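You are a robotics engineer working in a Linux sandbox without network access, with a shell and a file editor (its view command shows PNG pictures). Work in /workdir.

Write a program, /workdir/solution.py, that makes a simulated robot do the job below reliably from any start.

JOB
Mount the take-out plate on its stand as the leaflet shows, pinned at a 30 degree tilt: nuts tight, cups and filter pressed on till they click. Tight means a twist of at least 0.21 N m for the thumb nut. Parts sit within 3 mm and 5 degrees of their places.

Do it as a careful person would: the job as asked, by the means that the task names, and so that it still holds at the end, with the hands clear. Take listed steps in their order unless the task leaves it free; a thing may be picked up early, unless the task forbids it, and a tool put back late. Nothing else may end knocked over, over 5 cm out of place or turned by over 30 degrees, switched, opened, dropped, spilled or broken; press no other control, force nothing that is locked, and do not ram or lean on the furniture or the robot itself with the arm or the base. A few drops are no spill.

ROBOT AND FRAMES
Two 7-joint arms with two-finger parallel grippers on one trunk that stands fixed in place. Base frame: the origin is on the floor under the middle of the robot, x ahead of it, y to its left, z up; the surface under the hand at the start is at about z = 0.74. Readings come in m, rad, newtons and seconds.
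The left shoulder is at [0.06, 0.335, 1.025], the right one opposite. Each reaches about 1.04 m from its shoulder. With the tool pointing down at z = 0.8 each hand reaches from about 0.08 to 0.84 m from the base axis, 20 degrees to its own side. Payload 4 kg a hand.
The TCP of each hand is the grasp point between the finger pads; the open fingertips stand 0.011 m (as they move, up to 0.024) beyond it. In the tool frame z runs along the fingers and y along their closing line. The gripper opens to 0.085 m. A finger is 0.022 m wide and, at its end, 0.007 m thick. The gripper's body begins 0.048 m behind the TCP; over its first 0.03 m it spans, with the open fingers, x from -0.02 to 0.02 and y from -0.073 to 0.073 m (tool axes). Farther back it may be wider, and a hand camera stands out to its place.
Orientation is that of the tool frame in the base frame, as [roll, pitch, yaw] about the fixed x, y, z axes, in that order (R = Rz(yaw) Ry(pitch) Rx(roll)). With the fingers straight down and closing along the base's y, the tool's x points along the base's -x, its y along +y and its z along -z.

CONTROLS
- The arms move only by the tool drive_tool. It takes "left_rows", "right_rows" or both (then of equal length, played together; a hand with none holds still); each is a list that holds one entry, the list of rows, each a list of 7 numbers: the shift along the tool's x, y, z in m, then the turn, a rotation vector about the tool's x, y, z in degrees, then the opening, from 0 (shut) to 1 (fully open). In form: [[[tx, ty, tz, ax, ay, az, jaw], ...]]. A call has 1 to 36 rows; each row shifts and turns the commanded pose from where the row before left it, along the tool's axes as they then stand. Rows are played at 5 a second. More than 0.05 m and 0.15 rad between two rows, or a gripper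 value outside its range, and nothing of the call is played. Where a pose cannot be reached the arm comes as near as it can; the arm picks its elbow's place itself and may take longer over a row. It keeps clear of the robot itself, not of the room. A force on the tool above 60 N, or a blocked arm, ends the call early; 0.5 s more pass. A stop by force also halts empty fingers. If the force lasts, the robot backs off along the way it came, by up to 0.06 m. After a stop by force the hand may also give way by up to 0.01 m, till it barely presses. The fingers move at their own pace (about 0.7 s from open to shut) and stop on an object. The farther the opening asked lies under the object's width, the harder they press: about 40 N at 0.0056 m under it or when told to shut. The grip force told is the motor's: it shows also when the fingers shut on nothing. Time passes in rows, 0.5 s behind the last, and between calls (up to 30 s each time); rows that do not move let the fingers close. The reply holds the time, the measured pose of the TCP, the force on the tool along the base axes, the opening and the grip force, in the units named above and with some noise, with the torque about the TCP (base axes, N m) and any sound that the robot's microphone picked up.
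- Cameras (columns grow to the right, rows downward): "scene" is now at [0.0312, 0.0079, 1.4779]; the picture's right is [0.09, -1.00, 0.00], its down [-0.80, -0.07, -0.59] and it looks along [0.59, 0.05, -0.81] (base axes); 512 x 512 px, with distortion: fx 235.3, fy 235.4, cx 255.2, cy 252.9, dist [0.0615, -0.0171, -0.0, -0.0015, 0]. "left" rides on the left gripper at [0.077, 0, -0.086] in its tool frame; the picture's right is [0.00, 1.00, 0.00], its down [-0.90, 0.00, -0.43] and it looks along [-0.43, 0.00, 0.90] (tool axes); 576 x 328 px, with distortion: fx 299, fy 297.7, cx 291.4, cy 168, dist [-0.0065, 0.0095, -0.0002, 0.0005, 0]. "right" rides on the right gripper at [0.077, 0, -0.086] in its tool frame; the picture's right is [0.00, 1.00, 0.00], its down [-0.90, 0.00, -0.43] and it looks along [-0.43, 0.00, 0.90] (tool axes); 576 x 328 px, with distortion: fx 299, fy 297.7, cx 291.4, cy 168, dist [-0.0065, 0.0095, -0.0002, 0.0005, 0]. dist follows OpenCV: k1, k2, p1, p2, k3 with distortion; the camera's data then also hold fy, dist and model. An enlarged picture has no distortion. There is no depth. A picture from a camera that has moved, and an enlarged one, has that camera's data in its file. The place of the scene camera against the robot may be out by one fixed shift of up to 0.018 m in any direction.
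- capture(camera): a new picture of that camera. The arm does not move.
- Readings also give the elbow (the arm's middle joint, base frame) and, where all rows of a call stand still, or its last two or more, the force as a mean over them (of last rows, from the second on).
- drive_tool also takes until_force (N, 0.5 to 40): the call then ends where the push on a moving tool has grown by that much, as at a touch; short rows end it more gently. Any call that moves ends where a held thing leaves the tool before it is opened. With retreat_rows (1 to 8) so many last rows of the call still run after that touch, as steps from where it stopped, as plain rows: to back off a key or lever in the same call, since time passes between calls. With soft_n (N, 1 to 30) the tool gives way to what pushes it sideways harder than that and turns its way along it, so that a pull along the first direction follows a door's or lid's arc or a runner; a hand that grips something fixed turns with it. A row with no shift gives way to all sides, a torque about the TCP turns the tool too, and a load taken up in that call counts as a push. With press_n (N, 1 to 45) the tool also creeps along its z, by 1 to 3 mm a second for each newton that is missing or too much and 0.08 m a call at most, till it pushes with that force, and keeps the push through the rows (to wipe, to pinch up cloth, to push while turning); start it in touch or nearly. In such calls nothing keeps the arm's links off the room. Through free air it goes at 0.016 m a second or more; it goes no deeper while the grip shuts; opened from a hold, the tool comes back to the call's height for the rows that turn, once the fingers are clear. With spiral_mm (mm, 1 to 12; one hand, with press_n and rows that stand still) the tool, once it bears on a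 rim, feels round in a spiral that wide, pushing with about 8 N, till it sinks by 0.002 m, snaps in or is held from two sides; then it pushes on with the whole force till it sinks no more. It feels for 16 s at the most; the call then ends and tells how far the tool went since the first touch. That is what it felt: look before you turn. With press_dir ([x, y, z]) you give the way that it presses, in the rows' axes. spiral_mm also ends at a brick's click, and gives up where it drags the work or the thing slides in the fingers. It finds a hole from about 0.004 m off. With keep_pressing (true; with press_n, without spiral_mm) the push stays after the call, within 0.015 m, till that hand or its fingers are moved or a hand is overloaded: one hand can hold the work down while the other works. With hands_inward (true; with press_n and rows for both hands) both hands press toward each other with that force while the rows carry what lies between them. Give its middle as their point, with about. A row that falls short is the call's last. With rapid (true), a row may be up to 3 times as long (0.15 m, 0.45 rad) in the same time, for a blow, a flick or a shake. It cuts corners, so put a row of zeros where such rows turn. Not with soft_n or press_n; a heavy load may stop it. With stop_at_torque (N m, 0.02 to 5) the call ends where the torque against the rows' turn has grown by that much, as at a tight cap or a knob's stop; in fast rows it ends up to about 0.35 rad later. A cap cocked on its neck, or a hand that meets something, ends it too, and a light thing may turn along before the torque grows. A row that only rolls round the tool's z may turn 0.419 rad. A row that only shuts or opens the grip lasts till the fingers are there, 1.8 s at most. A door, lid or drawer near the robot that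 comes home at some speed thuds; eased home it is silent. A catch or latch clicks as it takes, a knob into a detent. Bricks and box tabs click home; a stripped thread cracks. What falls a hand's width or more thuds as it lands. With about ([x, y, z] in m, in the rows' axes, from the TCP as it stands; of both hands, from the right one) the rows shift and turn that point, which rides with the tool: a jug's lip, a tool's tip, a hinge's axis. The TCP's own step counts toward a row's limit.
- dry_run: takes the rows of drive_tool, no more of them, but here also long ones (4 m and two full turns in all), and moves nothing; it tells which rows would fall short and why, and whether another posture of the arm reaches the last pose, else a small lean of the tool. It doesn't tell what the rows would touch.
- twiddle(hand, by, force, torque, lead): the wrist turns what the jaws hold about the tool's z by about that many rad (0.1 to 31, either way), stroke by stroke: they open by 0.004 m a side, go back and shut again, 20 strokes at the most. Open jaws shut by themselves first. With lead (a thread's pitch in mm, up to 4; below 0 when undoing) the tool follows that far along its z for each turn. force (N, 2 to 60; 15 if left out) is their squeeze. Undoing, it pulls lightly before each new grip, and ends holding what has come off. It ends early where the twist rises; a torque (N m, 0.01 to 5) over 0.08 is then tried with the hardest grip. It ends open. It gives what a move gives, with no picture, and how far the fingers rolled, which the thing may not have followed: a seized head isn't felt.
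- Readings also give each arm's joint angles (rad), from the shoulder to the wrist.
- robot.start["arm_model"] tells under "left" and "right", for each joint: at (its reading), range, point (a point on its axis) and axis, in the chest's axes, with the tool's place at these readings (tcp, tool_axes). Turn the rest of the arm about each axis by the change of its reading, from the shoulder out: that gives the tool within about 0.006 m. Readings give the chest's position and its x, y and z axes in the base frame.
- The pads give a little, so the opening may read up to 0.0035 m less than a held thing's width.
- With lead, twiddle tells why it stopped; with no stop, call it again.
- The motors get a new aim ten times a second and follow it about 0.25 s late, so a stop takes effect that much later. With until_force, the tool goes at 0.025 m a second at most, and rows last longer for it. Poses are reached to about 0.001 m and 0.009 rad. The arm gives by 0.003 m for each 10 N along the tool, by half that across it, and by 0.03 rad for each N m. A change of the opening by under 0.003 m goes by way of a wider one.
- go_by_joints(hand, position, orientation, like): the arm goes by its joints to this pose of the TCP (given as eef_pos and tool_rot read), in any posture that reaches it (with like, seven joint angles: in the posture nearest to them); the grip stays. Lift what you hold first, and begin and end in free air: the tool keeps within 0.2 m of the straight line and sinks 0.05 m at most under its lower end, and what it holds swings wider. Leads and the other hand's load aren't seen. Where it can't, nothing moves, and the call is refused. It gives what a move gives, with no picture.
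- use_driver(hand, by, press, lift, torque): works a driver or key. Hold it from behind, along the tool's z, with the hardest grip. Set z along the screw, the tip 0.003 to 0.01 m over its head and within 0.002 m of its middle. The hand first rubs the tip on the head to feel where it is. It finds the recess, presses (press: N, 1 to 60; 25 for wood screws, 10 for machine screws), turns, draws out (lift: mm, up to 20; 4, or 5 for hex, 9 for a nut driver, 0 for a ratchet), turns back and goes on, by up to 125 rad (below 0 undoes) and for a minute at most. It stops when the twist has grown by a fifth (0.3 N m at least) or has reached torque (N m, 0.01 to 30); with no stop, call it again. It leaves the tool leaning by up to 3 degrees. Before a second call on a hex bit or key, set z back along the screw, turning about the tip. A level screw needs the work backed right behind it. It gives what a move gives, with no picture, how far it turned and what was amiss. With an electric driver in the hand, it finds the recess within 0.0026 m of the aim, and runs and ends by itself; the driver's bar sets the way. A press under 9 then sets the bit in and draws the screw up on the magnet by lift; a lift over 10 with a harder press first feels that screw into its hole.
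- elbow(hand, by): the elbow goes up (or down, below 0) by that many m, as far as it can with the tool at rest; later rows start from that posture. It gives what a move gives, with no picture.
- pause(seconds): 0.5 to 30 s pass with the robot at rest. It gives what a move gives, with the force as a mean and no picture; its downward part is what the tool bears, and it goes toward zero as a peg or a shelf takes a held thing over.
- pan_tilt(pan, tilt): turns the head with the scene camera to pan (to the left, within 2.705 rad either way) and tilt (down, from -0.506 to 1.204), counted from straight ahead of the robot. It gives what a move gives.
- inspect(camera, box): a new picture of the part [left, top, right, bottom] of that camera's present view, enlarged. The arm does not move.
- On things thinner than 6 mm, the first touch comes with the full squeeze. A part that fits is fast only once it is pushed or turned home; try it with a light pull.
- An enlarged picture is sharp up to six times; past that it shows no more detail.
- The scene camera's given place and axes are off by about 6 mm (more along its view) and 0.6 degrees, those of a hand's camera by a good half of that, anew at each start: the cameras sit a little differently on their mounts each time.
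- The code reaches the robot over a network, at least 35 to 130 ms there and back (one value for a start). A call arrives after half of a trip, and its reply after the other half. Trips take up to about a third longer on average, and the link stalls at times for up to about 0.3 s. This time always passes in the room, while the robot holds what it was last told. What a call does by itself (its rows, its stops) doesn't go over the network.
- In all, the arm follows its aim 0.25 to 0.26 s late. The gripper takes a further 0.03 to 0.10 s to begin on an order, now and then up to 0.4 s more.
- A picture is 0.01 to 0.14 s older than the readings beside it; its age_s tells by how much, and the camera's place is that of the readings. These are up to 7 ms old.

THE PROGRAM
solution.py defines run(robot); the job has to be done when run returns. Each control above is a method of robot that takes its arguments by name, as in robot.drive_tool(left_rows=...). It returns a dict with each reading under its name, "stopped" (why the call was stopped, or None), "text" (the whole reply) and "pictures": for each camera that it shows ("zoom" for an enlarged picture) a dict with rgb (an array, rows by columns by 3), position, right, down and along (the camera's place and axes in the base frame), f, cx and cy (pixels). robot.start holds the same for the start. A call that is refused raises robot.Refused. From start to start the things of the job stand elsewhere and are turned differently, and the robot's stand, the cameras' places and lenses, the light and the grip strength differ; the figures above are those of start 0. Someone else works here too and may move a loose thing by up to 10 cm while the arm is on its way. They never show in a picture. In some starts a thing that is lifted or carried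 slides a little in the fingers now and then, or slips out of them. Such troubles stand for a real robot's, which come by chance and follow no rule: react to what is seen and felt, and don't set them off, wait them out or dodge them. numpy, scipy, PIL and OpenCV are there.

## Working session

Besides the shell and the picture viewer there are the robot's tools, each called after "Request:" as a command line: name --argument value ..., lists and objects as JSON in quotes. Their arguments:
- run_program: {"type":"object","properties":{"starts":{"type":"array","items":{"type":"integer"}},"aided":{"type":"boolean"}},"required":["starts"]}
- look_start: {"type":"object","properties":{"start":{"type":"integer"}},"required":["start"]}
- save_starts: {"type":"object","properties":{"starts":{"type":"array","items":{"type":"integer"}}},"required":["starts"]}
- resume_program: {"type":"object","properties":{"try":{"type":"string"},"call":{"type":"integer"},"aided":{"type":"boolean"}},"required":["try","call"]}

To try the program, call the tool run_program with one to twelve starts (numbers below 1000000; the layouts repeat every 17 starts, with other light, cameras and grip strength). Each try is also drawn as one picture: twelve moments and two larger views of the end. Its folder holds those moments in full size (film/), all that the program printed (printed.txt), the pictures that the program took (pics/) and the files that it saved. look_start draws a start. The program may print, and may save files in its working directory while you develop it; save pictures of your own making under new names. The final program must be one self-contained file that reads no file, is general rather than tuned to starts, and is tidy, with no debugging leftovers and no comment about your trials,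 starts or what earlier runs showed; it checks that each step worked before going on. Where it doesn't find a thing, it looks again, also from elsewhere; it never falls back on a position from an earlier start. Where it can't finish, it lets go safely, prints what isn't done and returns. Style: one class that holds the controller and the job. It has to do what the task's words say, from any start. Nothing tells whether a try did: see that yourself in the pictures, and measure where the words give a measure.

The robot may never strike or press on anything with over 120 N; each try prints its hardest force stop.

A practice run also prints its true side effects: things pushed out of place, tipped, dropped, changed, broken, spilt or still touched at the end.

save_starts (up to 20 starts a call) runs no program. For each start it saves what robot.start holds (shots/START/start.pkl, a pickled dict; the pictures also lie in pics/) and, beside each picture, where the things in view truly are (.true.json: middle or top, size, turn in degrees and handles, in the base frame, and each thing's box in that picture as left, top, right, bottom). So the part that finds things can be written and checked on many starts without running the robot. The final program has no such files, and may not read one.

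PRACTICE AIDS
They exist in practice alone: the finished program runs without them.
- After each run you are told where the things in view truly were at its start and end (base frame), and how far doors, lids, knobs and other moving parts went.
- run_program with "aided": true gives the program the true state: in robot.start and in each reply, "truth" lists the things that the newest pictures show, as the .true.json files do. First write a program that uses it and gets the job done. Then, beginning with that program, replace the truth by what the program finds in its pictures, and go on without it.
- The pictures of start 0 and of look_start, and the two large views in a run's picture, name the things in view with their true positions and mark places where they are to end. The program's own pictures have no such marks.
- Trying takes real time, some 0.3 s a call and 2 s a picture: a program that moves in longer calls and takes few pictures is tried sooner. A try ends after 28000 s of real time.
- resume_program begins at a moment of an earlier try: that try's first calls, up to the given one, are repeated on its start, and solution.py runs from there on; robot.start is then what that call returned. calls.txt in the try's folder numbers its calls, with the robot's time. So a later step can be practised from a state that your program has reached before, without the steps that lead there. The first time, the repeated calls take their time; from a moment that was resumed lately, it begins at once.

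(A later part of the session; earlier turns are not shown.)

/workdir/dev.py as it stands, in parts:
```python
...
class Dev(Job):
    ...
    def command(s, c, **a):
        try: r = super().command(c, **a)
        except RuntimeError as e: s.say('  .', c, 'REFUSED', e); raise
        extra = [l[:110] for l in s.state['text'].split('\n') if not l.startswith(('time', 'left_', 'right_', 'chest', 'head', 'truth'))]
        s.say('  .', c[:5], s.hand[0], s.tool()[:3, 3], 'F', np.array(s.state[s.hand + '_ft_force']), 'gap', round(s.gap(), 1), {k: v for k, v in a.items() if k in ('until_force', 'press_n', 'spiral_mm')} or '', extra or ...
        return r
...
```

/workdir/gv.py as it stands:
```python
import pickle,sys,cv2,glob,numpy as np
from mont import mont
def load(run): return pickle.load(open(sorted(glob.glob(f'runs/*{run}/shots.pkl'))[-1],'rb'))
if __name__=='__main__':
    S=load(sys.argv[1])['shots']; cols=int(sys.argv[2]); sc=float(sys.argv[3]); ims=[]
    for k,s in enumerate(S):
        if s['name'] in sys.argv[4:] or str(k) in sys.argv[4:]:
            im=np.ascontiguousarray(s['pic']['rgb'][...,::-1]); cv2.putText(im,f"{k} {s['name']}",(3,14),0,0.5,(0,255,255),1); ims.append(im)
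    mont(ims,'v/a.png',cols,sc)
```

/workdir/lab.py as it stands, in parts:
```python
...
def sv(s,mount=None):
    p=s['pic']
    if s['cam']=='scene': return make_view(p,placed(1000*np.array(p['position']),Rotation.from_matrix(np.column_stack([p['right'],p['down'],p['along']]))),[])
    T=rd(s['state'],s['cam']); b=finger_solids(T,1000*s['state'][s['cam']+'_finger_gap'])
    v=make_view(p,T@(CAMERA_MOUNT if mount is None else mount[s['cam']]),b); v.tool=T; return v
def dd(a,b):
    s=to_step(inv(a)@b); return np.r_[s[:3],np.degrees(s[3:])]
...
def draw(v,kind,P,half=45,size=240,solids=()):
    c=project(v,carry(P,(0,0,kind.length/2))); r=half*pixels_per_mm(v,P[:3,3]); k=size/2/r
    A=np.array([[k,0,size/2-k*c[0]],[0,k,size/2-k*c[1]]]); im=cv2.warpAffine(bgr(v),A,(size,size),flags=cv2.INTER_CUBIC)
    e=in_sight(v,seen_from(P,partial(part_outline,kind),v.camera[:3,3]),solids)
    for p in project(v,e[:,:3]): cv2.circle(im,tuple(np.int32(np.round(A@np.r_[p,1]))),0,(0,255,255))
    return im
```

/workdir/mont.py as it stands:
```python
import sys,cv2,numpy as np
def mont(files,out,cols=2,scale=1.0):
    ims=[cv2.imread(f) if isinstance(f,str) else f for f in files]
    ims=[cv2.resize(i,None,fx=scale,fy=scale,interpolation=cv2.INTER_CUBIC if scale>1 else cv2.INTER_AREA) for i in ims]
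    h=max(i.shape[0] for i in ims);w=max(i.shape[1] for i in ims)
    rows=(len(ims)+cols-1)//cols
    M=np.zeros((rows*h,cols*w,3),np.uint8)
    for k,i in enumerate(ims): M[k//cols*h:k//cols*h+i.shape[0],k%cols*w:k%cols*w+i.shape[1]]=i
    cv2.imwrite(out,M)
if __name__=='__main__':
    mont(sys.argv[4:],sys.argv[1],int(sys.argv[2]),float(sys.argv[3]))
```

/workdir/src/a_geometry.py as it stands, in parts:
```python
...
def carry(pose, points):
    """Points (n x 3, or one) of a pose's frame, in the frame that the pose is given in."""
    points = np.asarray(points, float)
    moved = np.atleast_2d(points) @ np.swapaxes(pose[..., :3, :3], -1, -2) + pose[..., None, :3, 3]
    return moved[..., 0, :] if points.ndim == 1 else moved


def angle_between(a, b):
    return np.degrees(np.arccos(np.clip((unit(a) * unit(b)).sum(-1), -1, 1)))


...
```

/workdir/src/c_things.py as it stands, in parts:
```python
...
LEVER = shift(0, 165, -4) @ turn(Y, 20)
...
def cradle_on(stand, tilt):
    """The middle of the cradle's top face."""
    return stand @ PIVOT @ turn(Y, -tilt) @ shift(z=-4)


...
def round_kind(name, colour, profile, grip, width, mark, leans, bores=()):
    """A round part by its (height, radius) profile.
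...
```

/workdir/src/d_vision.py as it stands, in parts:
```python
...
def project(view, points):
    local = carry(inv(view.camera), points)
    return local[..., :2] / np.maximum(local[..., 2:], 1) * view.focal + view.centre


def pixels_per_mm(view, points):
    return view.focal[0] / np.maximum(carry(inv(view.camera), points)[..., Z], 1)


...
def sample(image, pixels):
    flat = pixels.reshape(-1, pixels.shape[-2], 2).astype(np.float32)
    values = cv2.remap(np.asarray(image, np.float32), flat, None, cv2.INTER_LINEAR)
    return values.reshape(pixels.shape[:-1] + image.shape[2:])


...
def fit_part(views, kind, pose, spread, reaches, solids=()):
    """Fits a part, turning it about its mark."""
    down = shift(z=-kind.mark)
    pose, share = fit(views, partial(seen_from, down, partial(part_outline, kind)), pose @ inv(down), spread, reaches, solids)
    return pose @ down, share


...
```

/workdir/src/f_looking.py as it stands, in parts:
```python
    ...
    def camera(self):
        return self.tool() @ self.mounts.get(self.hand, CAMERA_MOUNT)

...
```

```bash
cd /workdir; grep -v "s   \. " runs/012_start1/log.txt | cut -c1-230 | head -70; grep -B7 -A3 "held thing left" runs/012_start1/log.txt | cut -c1-200 | head -14
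```

```text
#0 0s STEP 1 find_stand [] real 0 cpu 0
#4 8s stand [541.9   7.5 740.    0.    0.    0.4] [] 0
#4 8s STEP 2 calibrate ['right'] real 7 cpu 1
#13 31s stand [549.9   0.3 739.    0.    0.    0.2] [array([550.,   0., 835.])] 23
#13 31s STEP 3 calibrate ['left'] real 25 cpu 2
#24 60s stand [549.9   0.3 740.2   0.    0.    0.1] [array([550.,   0., 835.])] 33
#24 60s STEP 4 tilt_cradle [] real 50 cpu 3
#38 90s tilt {'tilt': np.float64(32.43), 'share': np.float64(0.72)} [29.8]
#38 90s SETBACK the cradle stands at 32 degrees
#42 99s tilt {'tilt': np.float64(31.8), 'share': np.float64(0.52)} [29.8]
#55 124s tilt {'tilt': np.float64(34.93), 'share': np.float64(0.71)} [29.7]
#55 124s SETBACK the cradle stands at 35 degrees
#59 130s tilt {'tilt': np.float64(22.27), 'share': np.float64(0.55)} [29.7]
#64 139s SETBACK the fingers did not close on the part
#71 153s tilt {'tilt': np.float64(30.36), 'share': np.float64(0.59)} [30.2]
#84 180s tilt {'tilt': np.float64(29.03), 'share': np.float64(0.65)} [30.1]
#84 180s STEP 5 mount ['index pin'] real 146 cpu 7
#90 190s examine index pin S [-114.6 -260.9    9.8] tilt 90.1 score 0.85  err [ 0.9 -0.9  0. ] truetilt 90 
#90 190s plan left final [4.8 4. ] lean 90 part in tool [-43.   -0.   20.3]
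#93 198s again index pin S [-115.6 -260.     9.8] tilt 90.1 score 1.11 moved [ 0.  -2.3 -0.9 -2.7 -0.  -0. ] err [-0.1  0.1  0. ] truetilt 90 priorerr [ 0.9 -0.9  0. ] 
#100 208s SETBACK the robot refused a move (it found no way there; nothing moved)
#103 213s hold index pin S [-115.7 -259.7   78.9] tilt 90.4 score 0.45 moved [ 0.6 -0.  -0.6  0.   0.2 -0. ] err [-1.4  0.2 -0.1] truetilt 90 priorerr [-0.8  0.2 -0.8] 
#114 232s examine index pin S [-115.9 -260.9   10.2] tilt 88.5 score 0.96  err [-0.4 -0.8  0.4] truetilt 90 
#114 232s plan left final [4.8 4.2] lean 90 part in tool [43.  -0.  20.3]
#117 238s again index pin S [-115.2 -261.4   10.2] tilt 88.5 score 0.91 moved [ 0.   0.7  0.5 -0.1  0.   0. ] err [ 0.3 -1.3  0.4] truetilt 90 priorerr [-0.4 -0.8  0.4] 
#123 246s hold index pin S [ -47.8 -239.1   67.1] tilt 91.2 score 0.45 moved [-0.3  0.2 -0.2  0.1  1.4 -0. ] err [-0.9  0.5  0.8] truetilt 91 priorerr [-1.1  0.3  0.5] 
#125 252s in [-0.  -0.4  0.2  0.1 -0.2 -0.1] 
#128 254s seated index pin S [ -47.9 -170.1   66.3] tilt 90.9 score 0.65 moved [-0.5 -0.6  0.6  0.7 -0.6 -0. ] err [ 0.5  0.1 -0.4] truetilt 93 priorerr [0.7 0.7 0.7] 
#128 254s STEP 6 mount ['plate'] real 217 cpu 10
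#137 271s examine plate S [-156.   388.6   22.2] tilt 5.6 score 1.14  err [-0.1 -0.4  0.5] truetilt 5 
#137 271s plan left final [inf 3.2] lean 0 part in tool [ 0.   0.  21.3]
#140 275s again plate S [-156.6  388.6   22.2] tilt 5.7 score 1.49 moved [-0.6 -0.  -0.   0.2  0.1  0. ] err [-0.7 -0.5  0.4] truetilt 5 priorerr [-0.1 -0.4  0.5] 
#148 289s hold plate S [-36.2   1.3 157.8] tilt 30.1 score 0.47 moved [-0.1  0.8 -0.  -0.1 -0.  -0. ] err [ 0.4 -0.3 -1.1] truetilt 30 priorerr [ 1.2 -0.4 -1.1] 
#150 294s in [ 0.3 -0.8 -0.8  0.1 -0.1 -0. ] 
#153 296s seated plate S [-3.5  1.6 99. ] tilt 30.1 score 0.67 moved [-1.1  1.9 -1.8  1.4 -0.   0. ] err [ 0.3  0.9 -1.8] truetilt 30 priorerr [ 0.4 -0.7  0.3] 
#153 296s STEP 7 mount ['left thumb nut'] real 257 cpu 11
#161 304s examine thumb nut S [ -69.6 -391.6    8. ] tilt 0.0 score 1.40  err [-0.7  0.6  0.2] truetilt 0 
#161 304s plan right final [2.4 inf] lean 0 part in tool [-0.  -0.  30.6]
#166 317s again thumb nut S [ -68.7 -392.6    8. ] tilt 0.0 score 1.37 moved [ 0.9 -1.  -0.  -0.  -0.  -0. ] err [ 0.1 -0.5  0.2] truetilt 0 priorerr [-0.7  0.6  0.2] 
#173 328s hold thumb nut S [-35.1  42.1 154.9] tilt 31.0 score 0.72 moved [ 0.2  0.3 -0.2 -0.9  0.5  0. ] err [0.7 0.1 0.2] truetilt 30 priorerr [1.2 0.1 0.1] 
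#175 332s in [ 0.5  0.1 -7.2 -0.1  0.1 -0. ] 
#176 365s in [   0.7   -0.1   36.2   29.5 -177.4    0.5] 
#178 428s in [  -0.9   -1.2   33.2 -164.1  -73.8   -0.2] 
#180 500s in [  -0.4   -0.1   30.4 -164.2  -73.7   -0.7] 
#182 522s in [  0.5   0.4  30.4 -55.3 171.2  -0.2] 
#184 523s seated thumb nut S [ -5.3  42.2 104.6] tilt 31.4 score 0.69 moved [ 0.4  0.3 -1.2  1.1 -1.4  0. ] err [ 0.4  0.5 -1.2] truetilt 30 priorerr [-0.3  0.3 -0.2] 
#184 523s STEP 8 mount ['right thumb nut'] real 491 cpu 14
#192 538s examine thumb nut S [  46.2 -477.3    8. ] tilt 0.1 score 1.28  err [0.3 0.2 0.2] truetilt 0 
#192 538s plan right final [1.6 inf] lean 0 part in tool [ 0.  -0.  30.6]
#195 542s again thumb nut S [  46.3 -476.9    8. ] tilt 0.1 score 1.17 moved [ 0.2  0.4  0.   0.  -0.   0. ] err [0.4 0.6 0.2] truetilt 0 priorerr [0.3 0.2 0.2] 
#202 554s hold thumb nut S [-35.6 -41.5 156.2] tilt 29.7 score 0.68 moved [-0.1  0.6  0.6  1.5 -0.   0. ] err [ 0.8 -0.1 -0.7] truetilt 30 priorerr [ 0.5 -0.1 -0.1] 
#204 558s in [ 0.1  0.2 -7.7  0.   0.  -0.2] 
#205 581s in [  -0.2   -0.2   38.3   74.  -164.1    0.3] 
#207 642s in [  -0.8    0.    36.4  -18.1 -178.8    0.1] 
#209 714s in [  -0.3   -0.1   32.9  -19.6 -178.6    0.1] 
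#211 739s in [  -0.9    0.9   33.2 -157.9   85.8   -0.3] 
#213 741s seated thumb nut S [ -5.2 -41.3 104.2] tilt 31.0 score 0.67 moved [ 0.2  0.8 -1.6  0.9 -0.9  0. ] err [ 0.8  1.  -1.6] truetilt 30 priorerr [-0.1  0.3 -0.2] 
#213 741s STEP 9 mount ['left dowel'] real 706 cpu 16
#221 752s examine dowel S [ -12.2 -253.    16.8] tilt 0.0 score 0.97  err [0.3 0.3 0. ] truetilt 0 
#221 752s plan right final [3.2 5.5] lean 0 part in tool [-0.   0.  46.5]
#224 757s again dowel S [ -11.7 -252.8   16.8] tilt 0.0 score 1.01 moved [ 0.5  0.3 -0.   0.  -0.  -0. ] err [0.8 0.5 0. ] truetilt 0 priorerr [0.3 0.3 0. ] 
#231 772s hold dowel S [-33.4  72.9 152.7] tilt 30.8 score 0.66 moved [ 0.4  0.2  0.6  0.7 -2.6 -0. ] err [0.9 0.  0.2] truetilt 30 priorerr [1.2 0.1 0.8] 
#233 776s in [ 0.5  0.   1.  -0.1 -0.3 -0.2] 
#236 778s seated dowel S [ 0.1 72.7 95.2] tilt 30.5 score 0.69 moved [ 0.3 -0.7 -2.9 -1.1 -0.5 -0. ] err [ 1.8 -1.  -1.6] truetilt 30 priorerr [ 0.2 -0.7  0.8] 
#236 778s STEP 10 mount ['right dowel'] real 740 cpu 18
#244 793s examine dowel S [ 127.7 -211.4   16.8] tilt 0.1 score 0.94  err [0.1 0.3 0. ] truetilt 0 
#244 793s plan right final [3.3 6.6] lean 0 part in tool [-0.   0.  46.5]
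#247 797s again dowel S [ 128.4 -210.5   16.8] tilt 0.1 score 0.89 moved [ 0.7  0.9 -0.   0.  -0.   0. ] err [0.8 1.1 0. ] truetilt 0 priorerr [0.1 0.3 0. ] 
#253 808s SETBACK the robot refused a move (it found no way there; nothing moved)
#255 812s hold dowel S [ 127.8 -211.2   86.5] tilt 0.2 score 0.68 moved [-0.5 -0.3 -0.5  0.  -0.1 -0. ] err [ 0.4 -0.3  1.3] truetilt 1 priorerr [ 1.1 -0.4  0.8] 
#338 984s   . drive r [ 441.7 -432.9  865.6] F [-0.2  1.2  0.9] gap 31.8  ["right joints allow a turn about the tool's z of: [6.283, -1.92]"]
#339 985s   . go_by r [ 447.6 -444.4  839.8] F [ 0.1 -0.2  0.5] gap 31.8  
#340 985s again filter S [-104.2 -444.2   13.8] tilt 0.1 score 1.63 moved [-0.3  0.6 -0.  -0.  -0.   0. ] err [-0.2  0.8  0. ] truetilt 0 priorerr [0.1 0.2 0. ] 
#341 986s   . drive r [ 446.5 -443.4  805.3] F [ 0.  -0.3  0.2] gap 31.8  ["right joints allow a turn about the tool's z of: [6.283, -1.745]"]
#342 988s   . drive r [ 447.  -444.4  770. ] F [ 0.   0.2 -0.2] gap 31.8 {'until_force': 6} ["right joints allow a turn about the tool's z of: [6.283, -1.745]"]
#343 989s   . drive r [ 446.8 -444.4  771. ] F [-0.3 -0.1  1.8] gap 22.0  ["right joints allow a turn about the tool's z of: [6.283, -1.745]"]
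#344 991s   . drive r [ 445.3 -444.1  840.8] F [-0.3 -0.2  0.3] gap 22.0  ["right joints allow a turn about the tool's z of: [6.283, -1.745]"]
#345 994s   . go_by r [ 511.8 -252.1  935.4] F [-0.4  0.7 -0.2] gap 0.1  ['heard: thud, thud, thud', 'stopped (right hand): the held thing left the tool; the commanded pose is now the measured one']
#345 994s SETBACK the arm did not arrive (stopped (right hand): the held thing left the tool; the commanded pose is now the measured one)
#346 995s   . drive r [ 511.8 -252.1  935.4] F [0.  0.1 0.5] gap 5.7  ["right joints allow a turn about the tool's z of: [6.283, -1.745]"]
#347 998s   . go_by r [ 460.4 -227.7  970.7] F [ 0.5  0.3 -0.7] gap 5.7  
#348 999s   . drive r [ 460.4 -228.1  970.5] F [ 0.5  0.1 -0.6] gap 85.4  ["right joints allow a turn about the tool's z of: [5.585, -2.793]"]
```

```bash
cd /workdir; for k in 0 1 5 11; do echo == $k; grep -B2 "REFUSED" runs/012_start$k/log.txt | cut -c1-110 | head -12; done; sed -n '60,64p' runs/012_start11/calls.txt | cut -c1-400; ls runs/012_start1; du -sh runs/012_start1; df -h . | tail -1
```

```text
== 0
#53 124s   . drive r [ 498.5 -312.6  840.3] F [ 0.7 -0.8 -0.4] gap 19.9  ["right joints allow a turn about the
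#54 125s   . go_by r [ 498.8 -312.6  911.2] F [ 0.6 -0.3 -1.9] gap 19.9  
#55 125s   . go_by_joints REFUSED the robot refused a move (it found no way there; nothing moved)
--
#205 728s   . drive r [ 438.  -393.6  857.3] F [0.2 0.3 0.5] gap 14.0  ["right joints allow a turn about the t
#206 732s   . go_by r [ 646.6 -141.6  946.6] F [-0.4 -0.6  0.5] gap 14.0  
#207 732s   . go_by_joints REFUSED the robot refused a move (it found no way there; nothing moved)
--
#227 767s   . drive r [ 438.7 -394.   857. ] F [ 0.6  0.6 -0.1] gap 13.9  ["right joints allow a turn about th
#228 771s   . go_by r [ 646.9 -140.8  946.4] F [ 0.7  0.8 -0.3] gap 13.9  
#229 771s   . go_by_joints REFUSED the robot refused a move (it found no way there; nothing moved)
--
== 1
#98 206s   . go_by l [ 414.8 -241.7 1001.6] F [-0.4  0.5 -1.4] gap 20.3  
#99 208s   . go_by l [ 729.1  147.2 1077.6] F [ 0.1  0.  -0.4] gap 20.3  
#100 208s   . go_by_joints REFUSED the robot refused a move (it found no way there; nothing moved)
--
#251 804s   . drive r [ 679.1 -211.5  856.8] F [ 0.5  0.4 -0.5] gap 13.6  ["right joints allow a turn about th
#252 808s   . go_by r [692.5  78.9 993.3] F [ 0.2  0.5 -0.1] gap 13.6  
#253 808s   . go_by_joints REFUSED the robot refused a move (it found no way there; nothing moved)
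--
#300 912s   . drive r [ 679.1 -211.3  856.8] F [0.  0.1 0.2] gap 13.9  ["right joints allow a turn about the t
#301 916s   . go_by r [693.5  77.4 991.3] F [-0.1 -0.7  0. ] gap 13.9  
#302 916s   . go_by_joints REFUSED the robot refused a move (it found no way there; nothing moved)
== 5
#52 134s   . go_by l [ 548.5  776.6 1161.7] F [ 1.3 -0.3 -0.7] gap 20.1  
#53 136s   . go_by l [ 314.6  722.3 1578.9] F [ 0.1  0.5 -0.3] gap 20.1  
#54 136s   . go_by_joints REFUSED the robot refused a move (it found no way there; nothing moved)
--
#76 179s   . drive l [677.3 284.8 840.3] F [0.2 0.6 0.5] gap 20.1  ["left joints allow a turn about the tool's
#77 183s   . go_by l [ 580.7  -97.7 1041.4] F [ 0.4 -0.1 -1.1] gap 20.1  
#78 183s   . go_by_joints REFUSED the robot refused a move (it found no way there; nothing moved)
--
#98 218s   . drive l [676.6 284.6 840.8] F [-0.7  0.4  0.1] gap 19.9  ["left joints allow a turn about the too
#99 222s   . go_by l [ 602.5  -77.7 1070.3] F [-0.7 -1.  -0.8] gap 19.9  
#100 222s   . go_by_joints REFUSED the robot refused a move (it found no way there; nothing moved)
--
== 11
#83 199s   . drive l [ 447.5 -199.3  840.6] F [-0.5  0.5 -0.4] gap 19.9  ["left joints allow a turn about the 
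#84 201s   . go_by l [ 447.9 -199.6  911. ] F [0.9 0.2 0.4] gap 19.9  
#85 201s   . go_by_joints REFUSED the robot refused a move (it found no way there; nothing moved)
--
#105 240s   . drive l [ 448.1 -200.5  839.6] F [ 0.3  0.6 -0.5] gap 19.9  ["left joints allow a turn about the
#106 242s   . go_by l [ 447.8 -201.   909.7] F [-0.5 -0.6 -0.5] gap 19.9  
#107 242s   . go_by_joints REFUSED the robot refused a move (it found no way there; nothing moved)
--
#128 281s   . go_by l [618.3  37.7 953.5] F [-0.3  0.7 -0.4] gap 20.1  
#129 283s   . go_by l [707.   -8.6 852.2] F [ 0.2 -0.8 -0.6] gap 20.1  
#130 283s   . go_by_joints REFUSED the robot refused a move (it found no way there; nothing moved)
--
60 147.4 s drive_tool
61 149.8 s drive_tool
62 151.1 s drive_tool
63 154.7 s drive_tool
64 156.2 s drive_tool
calls.txt
film
film.png
log.txt
pics
printed.txt
rec.pkl
solution.py
state1.pkl
state10.pkl
state11.pkl
state12.pkl
state2.pkl
state3.pkl
state4.pkl
state5.pkl
state6.pkl
state7.pkl
state8.pkl
state9.pkl
66M	runs/012_start1
/dev/vda        252G  2.3G   79G   3% /
```

```bash
cd /workdir; python - <<'E'
import pickle,numpy as np
s=pickle.load(open('shots/0/start.pkl','rb'))
for h in('left','right'): print(h,s['arm_model'][h]['range'])
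print([k for k in s.keys()])
E
sed -i "s/if not l.startswith(('time', 'left_', 'right_', 'chest', 'head', 'truth'))/if not l.startswith(('time', 'left', 'right', 'chest', 'head', 'truth'))/" dev.py
grep -A60 "STEP 10" runs/012_start0/log.txt | grep -v "s   \. " | cut -c1-200 | head -5;  grep -B9 "did not go home" runs/012_start0/log.txt runs/012_start1/log.txt -h | sed 's/\["right joints allow[^"]*"//' | cut -c1-250; grep -h "seated\|hold plate" runs/012_start0/log.txt | cut -c1-200
```

```text
left [[-3.05433, 3.05433], [-2.19911, 2.19911], [-3.05433, 3.05433], [0.03491, 2.53073], [-3.05433, 3.05433], [-2.04204, 2.04204], [-3.05433, 3.05433]]
right [[-3.05433, 3.05433], [-2.19911, 2.19911], [-3.05433, 3.05433], [0.03491, 2.53073], [-3.05433, 3.05433], [-2.04204, 2.04204], [-3.05433, 3.05433]]
['stopped', 'text', 'time', 'left_eef_pos', 'left_tool_rot', 'left_ft_force', 'left_wrist_torque', 'left_finger_gap', 'left_gripper_force', 'left_joint angles', 'left_elbow', 'right_eef_pos', 'right_tool_rot', 'right_ft_force', 'right_wrist_torque', 'right_finger_gap', 'right_gripper_force', 'right_joint angles', 'right_elbow', 'chest position', 'chest axes', 'head pan, tilt', 'pictures', 'arm_model']
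#190 706s STEP 10 mount ['right dowel'] real 683 cpu 15
#198 716s examine dowel S [-162.  -392.4   17.1] tilt 0.0 score 0.94  err [0.6 0.3 0. ] truetilt 0 
#198 716s plan right final [3.3 6.6] lean 0 part in tool [-0.  -0.  46.5]
#201 722s again dowel S [-162.1 -392.4   17.1] tilt 0.0 score 0.98 moved [-0.2  0.1 -0.  -0.   0.  -0. ] err [0.4 0.4 0. ] truetilt 0 priorerr [0.6 0.3 0. ] 
#207 732s SETBACK the robot refused a move (it found no way there; nothing moved)
#249 804s   . drive r [ 438.6 -392.4  857.6] F [-0.5 -0.4  0.6] gap 14.2  ]
#250 809s   . go_by r [ 506.7 -266.1  945.3] F [ 0.4  0.  -0.3] gap 14.2  
#251 814s   . go_by r [552.2 -73.2 917.8] F [0.1 0.7 0.1] gap 14.2  
#252 814s hold dowel S [-33.5 -73.9 151.7] tilt 30.5 score 0.62 moved [ 0.5 -0.3 -0.2  0.5  0.4  0. ] err [-0.3 -0.3  0.2] truetilt 31 priorerr [ 0.4 -0.4 -0. ] 
#253 816s   . drive r [572.2 -73.1 882.4] F [-0.7  0.8  0. ] gap 14.2  ]
#254 818s   . drive r [577.7 -72.5 873. ] F [ 0.1 -0.3 -0.9] gap 14.2 {'until_force': 5} , 'stopped in row 9 (right hand): the force on the tool changed by as much as was asked; the commanded pose now l']
#254 818s in [ -0.1  -0.7 -11.6  -0.1  -0.1   0. ] 
#255 831s   . drive r [537.9 -72.8 942.7] F [ 0.3  0.2 -0.1] gap 14.2 {'press_n': 12, 'spiral_mm': 4} ]
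#255 831s in [ -0.   -0.3 -91.8  -0.1  -0.1   0. ] 
#255 831s SETBACK the right dowel did not go home
--
#298 906s   . drive r [ 438.8 -391.4  857.6] F [-0.6 -0.3 -0.5] gap 13.8  ]
#299 911s   . go_by r [ 505.9 -266.1  944.2] F [ 0.4 -0.4 -0.1] gap 13.8  
#300 915s   . go_by r [551.9 -73.1 916.9] F [0.1 0.1 0.4] gap 13.8  
#301 915s hold dowel S [-33.8 -73.2 152.2] tilt 32.5 score 0.62 moved [ 0.5  0.3  0.5  2.  -2.1 -0. ] err [-0.7 -0.4 -0.4] truetilt 30 priorerr [-0.4 -0.5  0.1] 
#302 917s   . drive r [572.3 -72.6 881.7] F [ 0.1 -0.4  0.6] gap 13.8  ]
#303 920s   . drive r [579.8 -72.6 868.7] F [-0.8 -0.6 -0.5] gap 13.8 {'until_force': 5} , 'stopped in row 10 (right hand): the force on the tool changed by as much as was asked; the commanded pose now ']
#303 920s in [-0.3 -0.  -7.3 -0.1  0.1  0. ] 
#304 932s   . drive r [540.1 -73.  937.7] F [-0.2  0.1 -0.1] gap 13.8 {'press_n': 12, 'spiral_mm': 4} ]
#304 932s in [ -0.    0.2 -86.9  -0.1   0.1   0. ] 
#304 932s SETBACK the right dowel did not go home
--
#325 974s   . drive r [ 438.9 -390.3  855.7] F [ 0.6 -1.2  0.2] gap 14.4  ]
#326 979s   . go_by r [ 505.3 -266.   943.7] F [-0.8 -0.5  0.4] gap 14.4  
#327 984s   . go_by r [551.1 -74.  917.6] F [-0.1  0.8 -0.6] gap 14.4  
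#328 984s hold dowel S [-33.7 -73.8 151.7] tilt 30.3 score 0.72 moved [ 0.3 -0.6 -0.3  0.3  0.  -0. ] err [-0.5 -0.5  0.1] truetilt 30 priorerr [ 0.2 -0.5 -0.1] 
#329 985s   . drive r [571.2 -73.5 882.7] F [-0.2  0.1 -0.9] gap 14.4  ]
#330 988s   . drive r [579.6 -73.  868.3] F [-0.5 -0.4  1.2] gap 14.4 {'until_force': 5} , 'stopped in row 12 (right hand): the force on the tool changed by as much as was asked; the commanded pose now ']
#330 988s in [ 0.1 -0.6 -6.2 -0.2 -0.1  0.1] 
#331 1001s   . drive r [539.6 -73.5 937.6] F [-0.7 -0.4 -0.6] gap 14.4 {'press_n': 12, 'spiral_mm': 4} ]
#331 1001s in [ -0.1  -0.2 -86.3  -0.2  -0.1   0.1] 
#331 1001s SETBACK the right dowel did not go home
--
#273 842s   . drive r [ 677.7 -209.8  857.3] F [ 0.7  0.7 -0.8] gap 13.5  ]
#274 846s   . go_by r [ 594.8 -125.8  958. ] F [-0.6 -0.3 -1. ] gap 13.5  
#275 851s   . go_by r [502.9 -73.7 917.3] F [ 0.9  0.1 -1.5] gap 13.5  
#276 851s hold dowel S [-32.4 -73.6 151.4] tilt 29.9 score 0.56 moved [ 0.3 -0.1 -0.6  0.1  0.4 -0. ] err [ 0.6 -0.2  1.5] truetilt 30 priorerr [ 1.1 -0.2  0.9] 
#277 852s   . drive r [521.6 -72.9 882. ] F [ 0.3  1.1 -0.1] gap 13.5  ]
#278 854s   . drive r [525.8 -74.2 878.7] F [0.1 0.8 0. ] gap 13.5 {'until_force': 5} , 'stopped in row 6 (right hand): the force on the tool changed by as much as was asked; the commanded pose now l']
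#278 854s in [ -0.5   1.1 -17.8   0.2   0.1  -0.2] 
#279 867s   . drive r [485.5 -73.4 947.8] F [ 0.4 -0.1 -0.2] gap 13.5 {'press_n': 12, 'spiral_mm': 4} ]
#279 867s in [  0.2   0.5 -97.8   0.1  -0.1   0.1] 
#279 867s SETBACK the right dowel did not go home
#82 168s seated index pin S [ -48.4 -169.5   66. ] tilt 90.9 score 0.51 moved [-1.3 -0.5 -0.   0.8 -0.4 -0. ] err [-0.1 -0.6 -1.1] truetilt 93 priorerr [ 0.7 -0.6  0.4] 
#104 208s hold plate S [-36.7   0.2 157.1] tilt 30.1 score 0.52 moved [-0.   0.4 -0.3  0.4 -0.   0.1] err [-0.1  0.2  1.1] truetilt 31 priorerr [0.2 0.2 0.8] 
#109 216s seated plate S [-3.4  0.6 99. ] tilt 30.2 score 0.69 moved [-0.9  0.8 -1.8  1.3 -0.2  0.3] err [ 0.7  0.5 -2.1] truetilt 30 priorerr [ 0.6 -0.1 -0.1] 
#140 450s seated thumb nut S [ -5.7  42.9 104.3] tilt 30.1 score 0.70 moved [-0.2  0.8 -1.3 -0.5 -0.1  0. ] err [ 0.4  0.8 -1.8] truetilt 30 priorerr [-0.  -0.1 -0.6] 
#167 664s seated thumb nut S [ -5.9 -41.5 106.4] tilt 29.2 score 0.61 moved [ 0.4  0.4  0.6 -0.6  0.8  0. ] err [0.2 0.4 0.3] truetilt 30 priorerr [ 0.1 -0.1 -0.5] 
#190 706s seated dowel S [-1.9 74.1 97.2] tilt 29.6 score 0.76 moved [-0.7  1.3 -0.2  0.8  0.4  0. ] err [0.1 1.  0. ] truetilt 30 priorerr [ 0.5 -0.1  0.5] 
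```

```bash
cd /workdir; cat > t_x.py <<'E'
from lab import *
M=pickle.load(open('mounts.pkl','rb')); ims=[]
K=round_kind('k','black',((0,4),(72,4),(72,8),(77,12),(100,12),(104,9)),(0,1),1,1,(0,)); K.length=150
for k in (0,4,9):
    D=load(f'01[01]_start{k}'); P=cradle_on(D['stand'],0)@LEVER
    for s in D['shots']:
        if s['name'] in('calib','survey','look'):
            v=sv(s,M[k]); c=carry(P,[(0,0,100),(0,0,60)])
            if sample(v.clear,project(v,c)).min()>.99 and angle_between(P[:3,2],v.camera[:3,3]-c[0])>45: ims.append((pixels_per_mm(v,c[0]),draw(v,K,P,70,280)))
mont([i for _,i in sorted(ims,key=lambda a:-a[0])[:8]],'v/a.png',4)
E
python t_x.py
```

```text
(no output)
```

View /workdir/v/a.png

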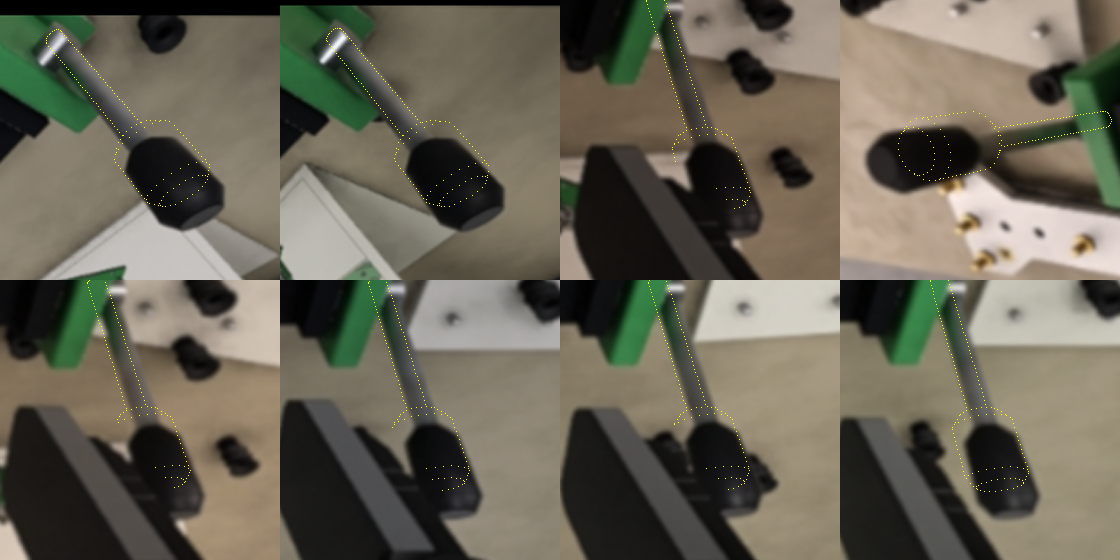

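```bash
cd /workdir; cat > t_x.py <<'E'
from lab import *
M=pickle.load(open('mounts.pkl','rb')); ims=[]; data=[]
for k in (0,4,9,10,12,2):
    D=load(f'01[01]_start{k}'); P=cradle_on(D['stand'],0)@LEVER; V=[]
    for s in D['shots']:
        if s['name'] in('calib','survey','look'):
            v=sv(s,M[k]); c=carry(P,[(0,0,115),(0,0,70)])
            if sample(v.clear,project(v,c)).min()>.99: V.append(v)
    data.append((V,P))
def ev(a,b,c,d,r,r0,r1,show=False):
    K=round_kind('k','black',((a,r0),(b,r),(c,r),(d,r1)),(0,1),1,100,(0,)); K.length=180; o=[]
    for V,P in data:
        Q,sh=fit_part(V,K,P,(5,5,.01,.01,.01,.01),(4,3,2,1.5,1)); o.append(np.r_[sh,dd(P,Q)[:2]])
        if show: ims.extend((pixels_per_mm(v,carry(P,(0,0,100)))*np.sin(np.radians(angle_between(P[:3,2],v.camera[:3,3]-P[:3,3]))),draw(v,K,Q,45,200)) for v in V)
    return np.mean(o,0)
p=np.array([80,88,110,118,11.5,7,8.]); best=ev(*p)
for st in (2,1):
  for i in range(7):
    for sg in (1,-1):
        while True:
            q=p.copy(); q[i]+=sg*st*(0.25 if i==4 else 0.5 if i>4 else 1); e=ev(*q)
            if e[0]<=best[0]: break
            p,best=q,e
print(p,best); ev(*p,True)
mont([i for _,i in sorted(ims,key=lambda a:-a[0])[:24:4]],'v/a.png',6)
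E
python t_x.py
```

```text
[ 80.   87.  112.  118.   11.5   6.    7.5] [ 0.36 -3.41 -0.08]
```

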